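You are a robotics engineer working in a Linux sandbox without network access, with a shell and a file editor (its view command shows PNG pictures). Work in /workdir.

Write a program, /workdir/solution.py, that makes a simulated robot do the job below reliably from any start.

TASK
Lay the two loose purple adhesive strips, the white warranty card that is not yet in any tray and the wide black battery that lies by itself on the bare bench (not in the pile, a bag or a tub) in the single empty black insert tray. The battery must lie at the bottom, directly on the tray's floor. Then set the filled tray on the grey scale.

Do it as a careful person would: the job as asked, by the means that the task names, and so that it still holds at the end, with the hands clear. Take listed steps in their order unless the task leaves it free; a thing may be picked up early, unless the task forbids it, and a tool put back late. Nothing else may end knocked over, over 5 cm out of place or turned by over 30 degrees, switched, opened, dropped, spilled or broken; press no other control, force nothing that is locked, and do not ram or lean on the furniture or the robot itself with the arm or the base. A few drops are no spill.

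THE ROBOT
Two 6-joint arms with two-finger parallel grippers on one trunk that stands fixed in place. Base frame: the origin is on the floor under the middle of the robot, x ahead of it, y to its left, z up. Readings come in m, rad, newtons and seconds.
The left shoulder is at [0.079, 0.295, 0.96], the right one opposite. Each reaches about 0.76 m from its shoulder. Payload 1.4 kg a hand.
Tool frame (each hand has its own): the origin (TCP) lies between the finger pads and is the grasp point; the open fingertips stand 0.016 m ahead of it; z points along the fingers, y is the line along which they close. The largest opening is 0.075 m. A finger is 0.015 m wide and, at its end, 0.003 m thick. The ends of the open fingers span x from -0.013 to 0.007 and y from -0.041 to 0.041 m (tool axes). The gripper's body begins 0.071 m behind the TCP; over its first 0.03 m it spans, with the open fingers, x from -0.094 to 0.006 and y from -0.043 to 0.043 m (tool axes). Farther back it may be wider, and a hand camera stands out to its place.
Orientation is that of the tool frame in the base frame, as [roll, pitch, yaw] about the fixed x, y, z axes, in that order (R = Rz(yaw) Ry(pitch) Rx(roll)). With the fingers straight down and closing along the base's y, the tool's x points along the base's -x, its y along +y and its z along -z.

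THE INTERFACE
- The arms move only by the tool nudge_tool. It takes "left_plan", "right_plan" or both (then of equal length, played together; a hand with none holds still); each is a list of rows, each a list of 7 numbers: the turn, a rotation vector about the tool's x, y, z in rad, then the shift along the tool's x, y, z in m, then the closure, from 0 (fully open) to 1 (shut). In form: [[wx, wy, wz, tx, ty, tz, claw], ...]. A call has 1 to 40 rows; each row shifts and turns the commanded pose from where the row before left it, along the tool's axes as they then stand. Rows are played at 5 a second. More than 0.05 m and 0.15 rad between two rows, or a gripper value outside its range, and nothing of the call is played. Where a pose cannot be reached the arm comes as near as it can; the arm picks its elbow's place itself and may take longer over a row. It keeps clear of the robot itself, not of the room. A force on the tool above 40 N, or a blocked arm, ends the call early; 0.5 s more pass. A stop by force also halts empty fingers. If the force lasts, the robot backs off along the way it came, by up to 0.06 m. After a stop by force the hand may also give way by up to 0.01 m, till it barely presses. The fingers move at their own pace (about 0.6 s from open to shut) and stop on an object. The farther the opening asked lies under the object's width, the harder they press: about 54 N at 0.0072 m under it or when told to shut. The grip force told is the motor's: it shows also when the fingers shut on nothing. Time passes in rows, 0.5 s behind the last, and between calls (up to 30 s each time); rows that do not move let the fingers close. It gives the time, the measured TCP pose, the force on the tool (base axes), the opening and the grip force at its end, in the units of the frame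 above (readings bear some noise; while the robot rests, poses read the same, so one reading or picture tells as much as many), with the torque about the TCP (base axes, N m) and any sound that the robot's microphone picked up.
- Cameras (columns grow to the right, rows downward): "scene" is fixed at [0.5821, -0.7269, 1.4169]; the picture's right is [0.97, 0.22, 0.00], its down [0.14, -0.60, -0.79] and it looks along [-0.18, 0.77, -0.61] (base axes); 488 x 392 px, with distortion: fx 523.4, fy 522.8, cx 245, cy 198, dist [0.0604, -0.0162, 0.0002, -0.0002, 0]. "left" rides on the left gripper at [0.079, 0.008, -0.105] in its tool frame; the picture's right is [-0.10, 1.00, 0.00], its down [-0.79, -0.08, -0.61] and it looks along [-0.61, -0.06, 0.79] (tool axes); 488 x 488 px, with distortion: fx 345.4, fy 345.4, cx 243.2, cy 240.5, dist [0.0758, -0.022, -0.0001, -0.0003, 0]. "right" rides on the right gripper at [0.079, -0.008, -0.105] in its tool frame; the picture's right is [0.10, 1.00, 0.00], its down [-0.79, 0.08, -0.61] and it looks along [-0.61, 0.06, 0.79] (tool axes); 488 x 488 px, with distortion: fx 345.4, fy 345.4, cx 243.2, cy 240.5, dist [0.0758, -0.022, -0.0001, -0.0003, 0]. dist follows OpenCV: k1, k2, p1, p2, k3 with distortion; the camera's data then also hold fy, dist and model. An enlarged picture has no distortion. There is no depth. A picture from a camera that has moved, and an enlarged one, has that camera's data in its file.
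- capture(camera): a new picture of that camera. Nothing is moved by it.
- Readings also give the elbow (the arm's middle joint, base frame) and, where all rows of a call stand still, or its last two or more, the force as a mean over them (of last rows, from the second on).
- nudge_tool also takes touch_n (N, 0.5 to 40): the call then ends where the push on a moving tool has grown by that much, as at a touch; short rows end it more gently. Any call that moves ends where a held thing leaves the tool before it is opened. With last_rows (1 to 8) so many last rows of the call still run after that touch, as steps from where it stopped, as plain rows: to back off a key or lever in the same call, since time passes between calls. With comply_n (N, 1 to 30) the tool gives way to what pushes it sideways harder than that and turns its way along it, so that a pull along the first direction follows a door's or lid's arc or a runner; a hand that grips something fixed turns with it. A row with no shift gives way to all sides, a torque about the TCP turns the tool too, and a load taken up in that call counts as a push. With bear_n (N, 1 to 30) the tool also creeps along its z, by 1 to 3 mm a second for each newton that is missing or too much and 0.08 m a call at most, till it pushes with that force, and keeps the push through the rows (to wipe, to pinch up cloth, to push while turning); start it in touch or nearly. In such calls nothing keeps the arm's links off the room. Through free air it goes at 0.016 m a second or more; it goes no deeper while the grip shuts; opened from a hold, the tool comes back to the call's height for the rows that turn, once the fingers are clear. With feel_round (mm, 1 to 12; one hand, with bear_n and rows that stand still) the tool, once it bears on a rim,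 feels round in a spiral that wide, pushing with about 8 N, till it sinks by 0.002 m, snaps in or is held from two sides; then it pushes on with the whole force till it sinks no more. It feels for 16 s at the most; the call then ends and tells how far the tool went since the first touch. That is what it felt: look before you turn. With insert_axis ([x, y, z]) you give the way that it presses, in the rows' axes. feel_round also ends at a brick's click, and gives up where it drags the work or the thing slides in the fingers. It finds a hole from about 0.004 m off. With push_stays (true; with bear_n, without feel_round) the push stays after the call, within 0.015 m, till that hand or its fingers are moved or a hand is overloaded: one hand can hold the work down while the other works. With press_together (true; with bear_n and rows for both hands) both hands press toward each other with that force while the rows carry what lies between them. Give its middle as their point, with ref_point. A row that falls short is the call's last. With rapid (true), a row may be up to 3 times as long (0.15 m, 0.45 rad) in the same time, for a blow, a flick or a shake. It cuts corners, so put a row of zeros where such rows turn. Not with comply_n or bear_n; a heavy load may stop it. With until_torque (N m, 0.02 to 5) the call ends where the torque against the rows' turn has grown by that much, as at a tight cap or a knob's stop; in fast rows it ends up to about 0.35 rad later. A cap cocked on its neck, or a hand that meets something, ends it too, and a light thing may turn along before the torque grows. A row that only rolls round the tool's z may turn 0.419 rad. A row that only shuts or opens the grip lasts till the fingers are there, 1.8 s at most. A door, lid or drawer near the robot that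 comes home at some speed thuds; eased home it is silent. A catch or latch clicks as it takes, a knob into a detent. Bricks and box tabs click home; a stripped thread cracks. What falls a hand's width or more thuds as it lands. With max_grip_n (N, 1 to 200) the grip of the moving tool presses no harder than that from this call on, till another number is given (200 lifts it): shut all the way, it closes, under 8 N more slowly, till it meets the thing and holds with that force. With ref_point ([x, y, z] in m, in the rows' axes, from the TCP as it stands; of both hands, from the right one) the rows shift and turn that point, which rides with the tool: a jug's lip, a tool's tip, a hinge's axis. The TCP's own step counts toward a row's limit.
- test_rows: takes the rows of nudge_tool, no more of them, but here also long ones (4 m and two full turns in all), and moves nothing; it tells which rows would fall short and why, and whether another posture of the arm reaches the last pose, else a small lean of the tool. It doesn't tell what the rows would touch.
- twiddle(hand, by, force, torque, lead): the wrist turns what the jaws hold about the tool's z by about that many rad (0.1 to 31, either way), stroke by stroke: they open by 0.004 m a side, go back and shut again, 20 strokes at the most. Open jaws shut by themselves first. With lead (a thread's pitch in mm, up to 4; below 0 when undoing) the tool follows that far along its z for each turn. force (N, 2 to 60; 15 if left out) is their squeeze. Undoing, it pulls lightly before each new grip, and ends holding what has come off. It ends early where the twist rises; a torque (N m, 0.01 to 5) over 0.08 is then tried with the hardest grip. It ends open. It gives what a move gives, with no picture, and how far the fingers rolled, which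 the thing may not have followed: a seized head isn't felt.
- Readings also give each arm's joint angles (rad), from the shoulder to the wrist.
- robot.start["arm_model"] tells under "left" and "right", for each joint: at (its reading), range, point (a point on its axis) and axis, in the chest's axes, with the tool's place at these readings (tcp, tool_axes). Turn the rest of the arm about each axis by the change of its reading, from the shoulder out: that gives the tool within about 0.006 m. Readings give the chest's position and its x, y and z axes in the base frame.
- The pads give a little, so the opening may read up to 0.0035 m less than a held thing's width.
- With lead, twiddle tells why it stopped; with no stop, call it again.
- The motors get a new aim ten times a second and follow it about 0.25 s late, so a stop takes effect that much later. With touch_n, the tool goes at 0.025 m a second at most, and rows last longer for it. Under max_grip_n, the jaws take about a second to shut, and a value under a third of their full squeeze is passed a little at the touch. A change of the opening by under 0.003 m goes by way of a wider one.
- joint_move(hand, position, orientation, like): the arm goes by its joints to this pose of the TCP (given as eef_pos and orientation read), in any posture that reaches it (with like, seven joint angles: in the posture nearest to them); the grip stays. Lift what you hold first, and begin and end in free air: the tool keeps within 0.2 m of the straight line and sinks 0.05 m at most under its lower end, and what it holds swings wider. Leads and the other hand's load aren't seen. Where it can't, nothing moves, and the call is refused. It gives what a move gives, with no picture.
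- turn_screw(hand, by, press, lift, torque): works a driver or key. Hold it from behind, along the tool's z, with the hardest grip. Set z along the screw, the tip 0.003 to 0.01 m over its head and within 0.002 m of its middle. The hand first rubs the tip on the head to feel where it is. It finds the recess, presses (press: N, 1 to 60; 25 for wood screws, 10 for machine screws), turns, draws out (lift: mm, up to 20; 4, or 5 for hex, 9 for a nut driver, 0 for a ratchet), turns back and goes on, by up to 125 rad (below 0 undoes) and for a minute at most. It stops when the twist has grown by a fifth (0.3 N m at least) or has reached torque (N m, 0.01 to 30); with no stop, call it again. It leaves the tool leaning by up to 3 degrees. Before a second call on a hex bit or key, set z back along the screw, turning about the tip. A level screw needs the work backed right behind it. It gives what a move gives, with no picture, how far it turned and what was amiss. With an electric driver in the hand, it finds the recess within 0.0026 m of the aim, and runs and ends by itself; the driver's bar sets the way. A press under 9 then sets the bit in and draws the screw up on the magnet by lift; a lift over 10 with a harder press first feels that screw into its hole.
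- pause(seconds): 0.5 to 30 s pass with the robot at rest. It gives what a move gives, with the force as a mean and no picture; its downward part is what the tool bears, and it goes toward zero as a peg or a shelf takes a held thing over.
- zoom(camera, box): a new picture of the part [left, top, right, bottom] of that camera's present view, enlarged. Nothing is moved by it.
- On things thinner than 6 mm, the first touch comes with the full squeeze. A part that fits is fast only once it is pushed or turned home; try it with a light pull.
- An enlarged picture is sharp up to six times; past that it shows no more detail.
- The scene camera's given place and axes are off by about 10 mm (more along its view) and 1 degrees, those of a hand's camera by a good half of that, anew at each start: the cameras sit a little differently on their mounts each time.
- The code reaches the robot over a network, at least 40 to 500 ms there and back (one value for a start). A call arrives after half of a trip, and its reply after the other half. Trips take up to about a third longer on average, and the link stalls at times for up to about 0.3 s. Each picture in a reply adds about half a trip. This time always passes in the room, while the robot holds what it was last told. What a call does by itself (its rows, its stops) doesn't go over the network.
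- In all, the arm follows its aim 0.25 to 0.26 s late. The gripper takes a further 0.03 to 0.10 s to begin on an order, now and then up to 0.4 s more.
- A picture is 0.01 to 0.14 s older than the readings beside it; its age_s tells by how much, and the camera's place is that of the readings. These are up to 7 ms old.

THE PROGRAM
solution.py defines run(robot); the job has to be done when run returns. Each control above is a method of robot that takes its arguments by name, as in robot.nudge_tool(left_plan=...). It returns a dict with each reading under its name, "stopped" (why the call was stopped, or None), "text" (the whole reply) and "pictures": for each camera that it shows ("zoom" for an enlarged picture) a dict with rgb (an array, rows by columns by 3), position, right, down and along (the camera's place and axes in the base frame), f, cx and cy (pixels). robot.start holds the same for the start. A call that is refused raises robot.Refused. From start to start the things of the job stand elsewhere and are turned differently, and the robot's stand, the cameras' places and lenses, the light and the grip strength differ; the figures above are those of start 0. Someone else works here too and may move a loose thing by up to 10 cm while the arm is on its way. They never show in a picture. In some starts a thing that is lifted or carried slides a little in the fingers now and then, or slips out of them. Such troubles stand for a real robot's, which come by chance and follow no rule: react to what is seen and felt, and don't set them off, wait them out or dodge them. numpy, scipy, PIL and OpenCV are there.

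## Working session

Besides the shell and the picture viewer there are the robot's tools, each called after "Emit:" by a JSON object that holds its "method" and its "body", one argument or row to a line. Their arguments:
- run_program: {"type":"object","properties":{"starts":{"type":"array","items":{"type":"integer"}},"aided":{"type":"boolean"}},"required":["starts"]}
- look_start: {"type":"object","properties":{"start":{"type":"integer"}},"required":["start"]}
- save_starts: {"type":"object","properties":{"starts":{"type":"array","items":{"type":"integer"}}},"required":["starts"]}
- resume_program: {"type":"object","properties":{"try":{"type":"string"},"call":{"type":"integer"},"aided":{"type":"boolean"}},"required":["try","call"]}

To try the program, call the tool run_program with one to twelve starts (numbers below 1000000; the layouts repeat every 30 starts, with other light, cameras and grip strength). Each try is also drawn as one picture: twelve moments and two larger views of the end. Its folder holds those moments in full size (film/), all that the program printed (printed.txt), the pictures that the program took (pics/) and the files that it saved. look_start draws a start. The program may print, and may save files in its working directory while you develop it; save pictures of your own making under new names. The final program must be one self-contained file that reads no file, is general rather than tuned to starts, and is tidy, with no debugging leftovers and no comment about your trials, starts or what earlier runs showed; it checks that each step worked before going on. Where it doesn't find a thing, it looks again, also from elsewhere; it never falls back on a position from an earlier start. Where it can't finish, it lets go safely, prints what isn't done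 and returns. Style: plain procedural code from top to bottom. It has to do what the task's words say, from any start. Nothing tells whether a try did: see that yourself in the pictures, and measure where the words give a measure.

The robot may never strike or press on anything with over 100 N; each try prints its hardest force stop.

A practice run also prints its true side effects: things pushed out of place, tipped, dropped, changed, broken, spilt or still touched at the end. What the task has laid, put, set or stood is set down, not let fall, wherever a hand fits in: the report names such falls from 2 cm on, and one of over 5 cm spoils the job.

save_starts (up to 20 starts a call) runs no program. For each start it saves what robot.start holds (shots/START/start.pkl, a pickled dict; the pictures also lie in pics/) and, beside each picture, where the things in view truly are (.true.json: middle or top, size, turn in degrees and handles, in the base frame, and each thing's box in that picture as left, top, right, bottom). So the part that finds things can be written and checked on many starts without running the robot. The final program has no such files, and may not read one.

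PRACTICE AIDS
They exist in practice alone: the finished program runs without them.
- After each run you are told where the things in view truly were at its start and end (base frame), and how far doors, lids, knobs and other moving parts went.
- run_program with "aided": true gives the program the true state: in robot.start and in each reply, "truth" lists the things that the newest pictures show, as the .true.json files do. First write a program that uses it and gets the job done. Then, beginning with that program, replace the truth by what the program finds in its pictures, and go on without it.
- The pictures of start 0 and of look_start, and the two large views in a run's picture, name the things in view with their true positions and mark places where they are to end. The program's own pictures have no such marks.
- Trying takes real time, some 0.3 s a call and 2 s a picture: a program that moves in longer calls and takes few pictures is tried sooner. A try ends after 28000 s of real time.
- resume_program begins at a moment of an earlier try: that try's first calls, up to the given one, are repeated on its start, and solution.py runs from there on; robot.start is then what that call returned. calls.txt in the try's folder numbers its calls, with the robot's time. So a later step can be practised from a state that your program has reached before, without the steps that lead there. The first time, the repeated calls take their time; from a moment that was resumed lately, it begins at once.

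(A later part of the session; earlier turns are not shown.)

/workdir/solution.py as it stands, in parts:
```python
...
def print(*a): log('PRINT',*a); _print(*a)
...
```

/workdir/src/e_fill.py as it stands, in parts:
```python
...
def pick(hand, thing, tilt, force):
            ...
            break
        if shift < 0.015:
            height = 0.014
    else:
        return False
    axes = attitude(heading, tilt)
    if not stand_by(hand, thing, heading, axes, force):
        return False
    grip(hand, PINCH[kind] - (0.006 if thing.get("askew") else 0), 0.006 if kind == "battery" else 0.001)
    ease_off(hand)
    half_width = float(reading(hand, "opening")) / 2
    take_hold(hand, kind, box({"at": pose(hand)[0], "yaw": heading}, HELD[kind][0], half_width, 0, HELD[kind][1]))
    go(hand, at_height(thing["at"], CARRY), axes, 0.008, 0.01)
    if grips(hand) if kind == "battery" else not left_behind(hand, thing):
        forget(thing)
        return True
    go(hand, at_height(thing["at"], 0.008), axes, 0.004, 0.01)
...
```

```bash
cd /workdir; cat src/f_weigh.py src/g_run.py src/z_dev.py
```

```text
# ---------------------------------------------------------------- carrying the tray

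def tub_points(view, centre):
    """Points at the carried tray's height that the coloured tubs may take up."""
    points = grid(at_height(centre, 0.045), 0, 0.24, 0.24, 0.004)
    vivid = sample(view["vivid"] * view["free"], project(view, points)) > 0.5
    solid = cv2.morphologyEx(vivid.astype(np.uint8), cv2.MORPH_OPEN, np.ones((2, 2))) > 0
    return points[solid & (outside(state["tray"], points) > 0)]


def wall(centre, heading, side):
    """The middle of an end wall of the tray, which then lies across the heading."""
    return centre + side * WALL * along(heading + np.pi / 2)


def notch_side(view, tray):
    """The way to that end wall of the tray which is not straight but has a thumb notch, or zero if none shows."""
    for end in (1, -1):
        pixels = project(view, grid(placed(tray, [end * 0.083, 0, 0.008]), tray["yaw"], 0.01, 0.028, 0.001))
        light = np.log(sample(view["rgb"][..., 1], pixels) + 10)
        middle, sides = light[:, 23:34].mean(1), light[:, np.r_[:8, -8:0]].mean(1)
        if np.abs(middle - sides).mean() > 0.25 and sample(view["free"], pixels).mean() > 0.9:
            return end * along(tray["yaw"])
    return np.zeros(3)


def headings_round(hand, place):
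    return bearing(hand, place) + np.radians(np.arange(-100, 101, 8))


def berths(scale, tubs, headings):
    """Places and headings for the tray on the scale, each with its cost: near the middle,
    and clear of the tare button and the tubs."""
    shifts = [np.zeros(3)] + [size * along(k * np.pi / 6) for size in (0.01, 0.02, 0.03) for k in range(12)]
    for heading in headings:
        for shift in shifts:
            tray = {"kind": "tray", "at": scale["at"] + shift, "yaw": heading + np.pi / 2}
            room = min(outside(tray, placed(scale, BUTTON)), outside(tray, tubs).min(initial=1)) - 0.01
            if room > 0.004:
                yield (np.linalg.norm(shift) + 2.5 * max(0.028 - room, 0)) * 100, tray["at"], heading


def turning_place(hand, start, goal, tubs):
    """A place on the way where the tray can turn without touching a tub."""
    place = (start + goal) / 2
    for _ in range(12):
        if np.linalg.norm((tubs - place)[:, :2], axis=1).min(initial=1) > 0.125:
            break
        place = place - 0.01 * along(bearing(hand, place))
    return place


def plan_carry(hand, ends, tubs, shunned=()):
    """Chooses the wall to hold, the fingers' heading and lean there, and one of the ends.
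    Walls that lie in the shunned directions come last."""
    tray = state["tray"]
    first = toward(bearing(hand, tray["at"]), tray["yaw"] + np.pi / 2)
    for spare in (0.08, 0):
        grasps = [(3 * sum(side * along(heading + np.pi / 2) @ way > 0 for way in shunned), side, heading, tilt)
                  for side in (1, -1) for heading in (first, first + np.pi) for tilt in np.radians(np.arange(10, 41, 5))
                  if reachable(hand, wall(tray["at"], heading, side), heading, tilt - spare)
                  and spares_trunk(hand, wall(tray["at"], heading, side), attitude(heading, tilt))]
        options = [(cost + dislike + 2 * tilt + 0.4 * abs(wrapped(last - heading)), side, heading, tilt, goal, last)
                   for cost, goal, last in ends for dislike, side, heading, tilt in grasps]
        for _, side, heading, tilt, goal, last in sorted(options, key=lambda option: option[0]):
            if reachable(hand, wall(goal, last, side) + 0.018 * UP, last, tilt - spare):
                via = turning_place(hand, tray["at"], goal, tubs)
                if all(reachable(hand, wall(via, way, side) + 0.018 * UP, way, tilt) for way in (heading, last)):
                    return side, heading, tilt, goal, last
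    raise Unfinished("the hand cannot reach both the tray and the scale")


def take_tray(hand, side, heading, tilt):
    """Straddles an end wall of the tray, pinches it and lifts. Gives the heading there, or
    None if the hand does not hold the tray."""
    grip(hand, STRADDLE)
    tray, height = state["tray"], 0.05
    raised = SHAPE["scale"][2] if tray.get("askew") else 0
    for _ in range(5):
        go(hand, at_height(wall(tray["at"], heading, side), height + 2 * raised), attitude(heading, tilt), height / 8)
        seen = sight_again(hand, tray)
        if seen is None:
            return None
        shift = np.linalg.norm(seen["at"] - tray["at"])
        tray, heading = seen, toward(heading, seen["yaw"] + np.pi / 2)
        if height < 0.03 and shift < 0.006:
            break
        if shift < 0.015:
            height = 0.026
    else:
        return None
    spot = wall(tray["at"], heading, side)
    go(hand, at_height(spot, 0.005 + raised), attitude(heading, tilt), 0.002, 0.006)
    touch_down(hand, 3)
    grip(hand, 0, 0.006)
    take_hold(hand, "tray", box(tray, 0.097, 0.053, 0, 0.014))
    forget(tray)
    state["tray"] = tray
    lift_off(hand)
    if grips(hand):
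        go(hand, at_height(spot, LIFT), attitude(heading, tilt), 0.005, 0.006)
    return heading if grips(hand) else None


def move_tray(hand, side, tilt, centre, heading):
    """Carries the tray level to a place and heading, in short stages. Tells whether it got there."""
    tip, axes = pose(hand)
    first = heading_of(hand, tip, axes)
    start = wall(tip, first, -side)
    swing = heading_of(hand, centre, attitude(heading, tilt)) - first
    count = int(max(np.linalg.norm((centre - start)[:2]) / 0.06, abs(swing) / 0.4)) + 1
    for s in np.linspace(0, 1, count + 1)[1:]:
        state["tray"] = {"kind": "tray", "at": at_height(start + s * (centre - start), 0),
                         "yaw": first + s * swing + np.pi / 2}
        arrived = go(hand, at_height(wall(state["tray"]["at"], first + s * swing, side), LIFT),
                     attitude(first + s * swing, tilt), 0.004, 0.012)
        if not (grips(hand) and arrived):
            return False
    return True


def set_down(hand, height):
    """Lowers the tray, if the hand still has it, till it rests at a height or under it, and opens the fingers."""
    if state[hand]["holding"] and grips(hand):
        tip, axes = pose(hand)
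        go(hand, at_height(tip, height + 0.006), axes, 0.002, 0.005)
        touch_down(hand, 3)
    let_go(hand, STRADDLE, height + 0.05)
    grip(hand, WIDE)


def try_berth(hand, scale, side, tilt, goal, heading):
    """Looks at the scale from where the hand will set the tray down, as the tray will hide it
    then. Gives the berth as it shows from there."""
    for height in (0.1, 0.06):
        go(hand, at_height(wall(goal, heading, side), height), attitude(heading, tilt), 0.01, 0.03)
        seen = sight_again(hand, scale)
        if seen is None:
            break
        goal, scale = goal + seen["at"] - scale["at"], seen
    return goal


def carry(hand, plan, tubs, error_at_goal):
    """Takes the tray, turns it on the way and brings it over its goal. Tells whether it got there."""
    side, heading, tilt, goal, last = plan
    heading = take_tray(hand, side, heading, tilt)
    if heading is None:
        return False
    via = turning_place(hand, state["tray"]["at"], goal, tubs)
    if not (move_tray(hand, side, tilt, via, heading) and move_tray(hand, side, tilt, via, last)):
        return False
    state[hand]["error"] = error_at_goal
    return move_tray(hand, side, tilt, via, last) and move_tray(hand, side, tilt, goal, last)


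def survey(hand, scale):
    """Looks at the tray where the hand has left it. Gives the view, the tray, and whether it
    stands well on the scale."""
    overlook(hand, state["tray"]["at"])
    view, things = look(hand, [scale], box(state["tray"], 0.1, 0.057, 0.018, 0.031))
    scale = next((thing for thing in things if same(thing, scale)), None)
    tray = by_walls(view, state["tray"]["at"], 0.08)
    return view, tray, bool(tray and scale and outside(scale, tray["at"]) < -0.025)


def fetch_back(hand, home, tubs):
    """Takes a tray that leans on the scale's edge back to a place on the open bench."""
    plan = plan_carry(hand, [(0, home, heading) for heading in headings_round(hand, home)], tubs)
    arrived = carry(hand, plan, tubs, np.median(state[hand]["errors"], axis=0))
    set_down(hand, 0 if arrived else SHAPE["scale"][2])


def find_scale(hand):
    view, scale = find(hand, "scale")
    if scale is None:
        raise Unfinished("the scale is not to be seen")
    return view, scale


def weigh():
    """Carries the tray to the scale, till it is seen to stand there. Gives how many strips then show in it."""
    hand = work_with("right")
    home, failed = state["tray"]["at"], []
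    for _ in range(6):
        view = find_tray(hand)
        tubs = tub_points(view, state["tray"]["at"])
        shunned = failed + 2 * [notch_side(view, state["tray"])]
        view, scale = find_scale(hand)
        tubs = np.vstack([tubs, tub_points(view, scale["at"])])
        ends = list(berths(scale, tubs, headings_round(hand, scale["at"])))
        side, heading, tilt, goal, last = plan_carry(hand, ends, tubs, shunned)
        goal = try_berth(hand, scale, side, tilt, goal, last)
        error_at_berth = state[hand]["error"]
        if np.linalg.norm(find_scale(hand)[1]["at"] - scale["at"]) > 0.015:
            continue
        find_tray(hand)
        if not carry(hand, (side, heading, tilt, goal, last), tubs, error_at_berth):
            failed.append(side * along(heading + np.pi / 2))
        set_down(hand, SHAPE["scale"][2])
        for _ in range(3):
            view, tray, done = survey(hand, scale)
            if done:
                return strips_shown(view, dict(tray, at=at_height(tray["at"], SHAPE["scale"][2])))
            if tray is None or outside(scale, top_of(tray)).min() > 0.01:
                break
            state["tray"] = tray
            fetch_back(hand, home, tubs)
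    raise Unfinished("the tray does not get to the scale")


# ---------------------------------------------------------------- the job

def begin(robot):
    state.clear()
    state.update(robot=robot, reply=robot.start, seen=[], working=None)
    for hand in OTHER:
        state[hand] = {"mount": None, "error": np.zeros(3), "errors": [np.zeros(3)], "opening": WIDE, "holding": None}


def withdraw(hand):
    """Sets down what a hand still holds and takes it out of the way."""
    kind = state[hand]["holding"]
    if kind:
        tip, axes = pose(hand)
        go(hand, at_height(tip, min(tip[2] - BENCH, 0.055)), axes, 0.01, 0.01)
        touch_down(hand, 3)
        let_go(hand, RELEASE.get(kind, STRADDLE), 0.07)
    park(hand)


def run(robot):
    begin(robot)
    to_do = ["battery in the tray", "card in the tray", "strips in the tray", "tray on the scale"]
    try:
        for kind, places in (("battery", [0]), ("card", [0]), ("strip", [-0.017, 0.017])):
            load(kind, places)
            to_do.pop(0)
        if weigh() < 2:
            print("The tray stands on the scale, but the camera cannot confirm both strips in it.")
        else:
            print("The filled tray stands on the scale.")
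    except (Unfinished, robot.Refused) as trouble:
        print(f"Stopped: {trouble}. Not done: {', '.join(to_do)}.")
    withdraw(state["working"])
# ================= development wrapper
import builtins, pickle, time, traceback
np.set_printoptions(precision=1, suppress=True, linewidth=200)
LOG=[]; DEV={'n':0,'truth':{}, 'depth':0}
NAME={'insert tray':'tray','check scale':'scale','wide battery':'battery','warranty card':'card','adhesive strip':'strip'}
def log(*a):
    with open('out.txt','a') as f: builtins.print(f"[{DEV['n']}]"+' '*DEV['depth'],*a,file=f)
def fmt(x):
    if isinstance(x,dict) and 'kind' in x: return f"<{x['kind']} {x['at'][0]:.3f},{x['at'][1]:.3f} y{np.degrees(x['yaw']):.0f} s{x.get('score',0):.2f} m{x.get('match',0):.2f} v{x.get('shown',0):.1f}>"
    if isinstance(x,dict): return 'view' if 'rgb' in x else '{'+' '.join(f'{k}={fmt(v)}' for k,v in x.items())+'}'
    if isinstance(x,(list,tuple)): return '('+' '.join(fmt(y) for y in x)+')'
    if isinstance(x,np.ndarray): return 'R' if x.ndim>1 else '['+','.join(f'{v:.3f}' for v in x)+']'
    if isinstance(x,float): return f'{x:.3f}'
    return str(x)
def truth_now():
    out=[]
    for t in DEV.get('last',[]):
        k=NAME.get(t['name'])
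        if k and k!='scale': out.append(f"{k[:4]}{t['centre']}"+(f" y{t['yaw']:.0f} t{t['tilt']}" if 'tilt' in t else f" top{t['top_z']}"))
    return ' '.join(out)
class Spy:
    def __init__(s,r):
        s.r=r; s.Refused=r.Refused; s.start=dict(r.start)
        if 'scene' not in s.start.get('pictures',{}): s.start['pictures']=r.capture(camera='scene')['pictures']
    def __getattr__(s,name):
        def call(**kw):
            out=getattr(s.r,name)(**kw); DEV['n']+=1
            if out.get('truth'): DEV['last']=out['truth']
            if out.get('stopped'): log('STOPPED',out['stopped'][:110])
            if name=='capture':
                h=kw['camera']; p=dict(out['pictures'][h]); p['rgb']=cv2.imencode('.png',p['rgb'])[1]
                LOG.append(dict(n=DEV['n'],cam=h,pic=p,state={k:v for k,v in state['reply'].items() if k not in('pictures','text','truth','arm_model')},truth=out.get('truth'),hand={k:(list(v) if k=='errors' else v) for k,v in state.get(h,{}).items()},seen=list(state['seen']),tray=state.get('tray')))
            return out
        return call
def hs(h):
    tip,ax=pose(h); return f"tip={fmt(tip-BENCH*UP)} Fz={pressure(h):.1f} w={float(reading(h,'opening')):.4f} g={float(reading(h,'grasp_force')):.0f}"
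def trace(name,before=False,after=None):
    if name not in globals(): return
    f=globals()[name]
    def g(*a,**k):
        if before: log('>',name,fmt(a)); DEV['depth']+=1
        try: r=f(*a,**k)
        finally:
            if before: DEV['depth']-=1
        extra=after(a,r) if after else ''
        if extra is not None: log('<',name,'' if before else fmt([x for x in a if not isinstance(x,(dict,list))]),'=',fmt(r),extra)
        return r
    globals()[name]=g
for n in('find',): trace(n,True)
for n in('pick','lay','load','take_tray','move_tray','set_down','weigh','stroke','fetch_back'): trace(n,True,lambda a,r:'\n        TRUTH '+truth_now())
trace('look',after=lambda a,r:f"lean={np.degrees(state[a[0]]['error'][:2])} sag={state[a[0]]['error'][2]*1000:.1f} h={(pose(a[0])[0][2]-BENCH)*1000:.0f}")
trace('go',after=lambda a,r:None if r else 'MISS '+hs(a[0]))
for n in('press_evenly','touch_down','grips','left_behind'): trace(n,after=lambda a,r:hs(a[0]))
trace('learn_mount',after=lambda a,r:fmt(state[a[0]]['mount']))
for n in('plan_carry','tilt_for','turning_place','count_inside','try_berth','survey','by_walls','find_curled','stand_by'): trace(n)
trace('by_print',after=lambda a,r:fmt(local(state['tray'],r['at'])) if r else '')
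trace('overhang',after=lambda a,r:None if r is None else f"{len(r)} {fmt(local(a[1],r.mean(0)))}")
_move_tray=move_tray
def move_tray(hand,*a):
    r=_move_tray(hand,*a); hand_view(hand); return r
_print=builtins.print
def print(*a): log('PRINT',*a); _print(*a)
_run=run
def run(robot):
    t0=time.process_time()
    try: _run(Spy(robot))
    except Exception: log(traceback.format_exc()[-900:]); builtins.print('EXC')
    finally: log('END cpu',round(time.process_time()-t0),truth_now()); pickle.dump(LOG,open('log.pkl','wb'))
```

```bash
cd /workdir; cp -r src dev/src_v7; sed -i 's/0.006 if kind == "battery" else 0.001)/0.006 if kind == "battery" else 0.0015)/' src/e_fill.py; grep -n '0.0015' src/e_fill.py; cat src/[a-g]_*.py > solution.py; python -m py_compile solution.py; awk 'length>120{print FILENAME": "FNR": "length}' solution.py; wc -l solution.py
python - <<'E'
import ast,re
src=open('/workdir/solution.py').read()
t=ast.parse(src)
names=[n.name for n in t.body if isinstance(n,(ast.FunctionDef,ast.ClassDef))]+[x.id for n in t.body if isinstance(n,ast.Assign) for x in n.targets if isinstance(x,ast.Name)]
for n in names:
    if len(re.findall(r'\b'+n+r'\b',src))<2: print('unused',n)
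# unused locals / args
for f in ast.walk(t):
    if isinstance(f,ast.FunctionDef):
        st={n.id for n in ast.walk(f) if isinstance(n,ast.Name) and isinstance(n.ctx,ast.Store)}|{a.arg for a in f.args.args}
        ld={n.id for n in ast.walk(f) if isinstance(n,ast.Name) and isinstance(n.ctx,ast.Load)}
        u=st-ld-{'_'}
        if u: print(f.name,u)
E
grep -n -i -E 'truth|open\(|pickle|start [0-9]|trial|debug' solution.py
```

```text
97:    grip(hand, PINCH[kind] - (0.006 if thing.get("askew") else 0), 0.006 if kind == "battery" else 0.0015)
1396 solution.py
unused run
```

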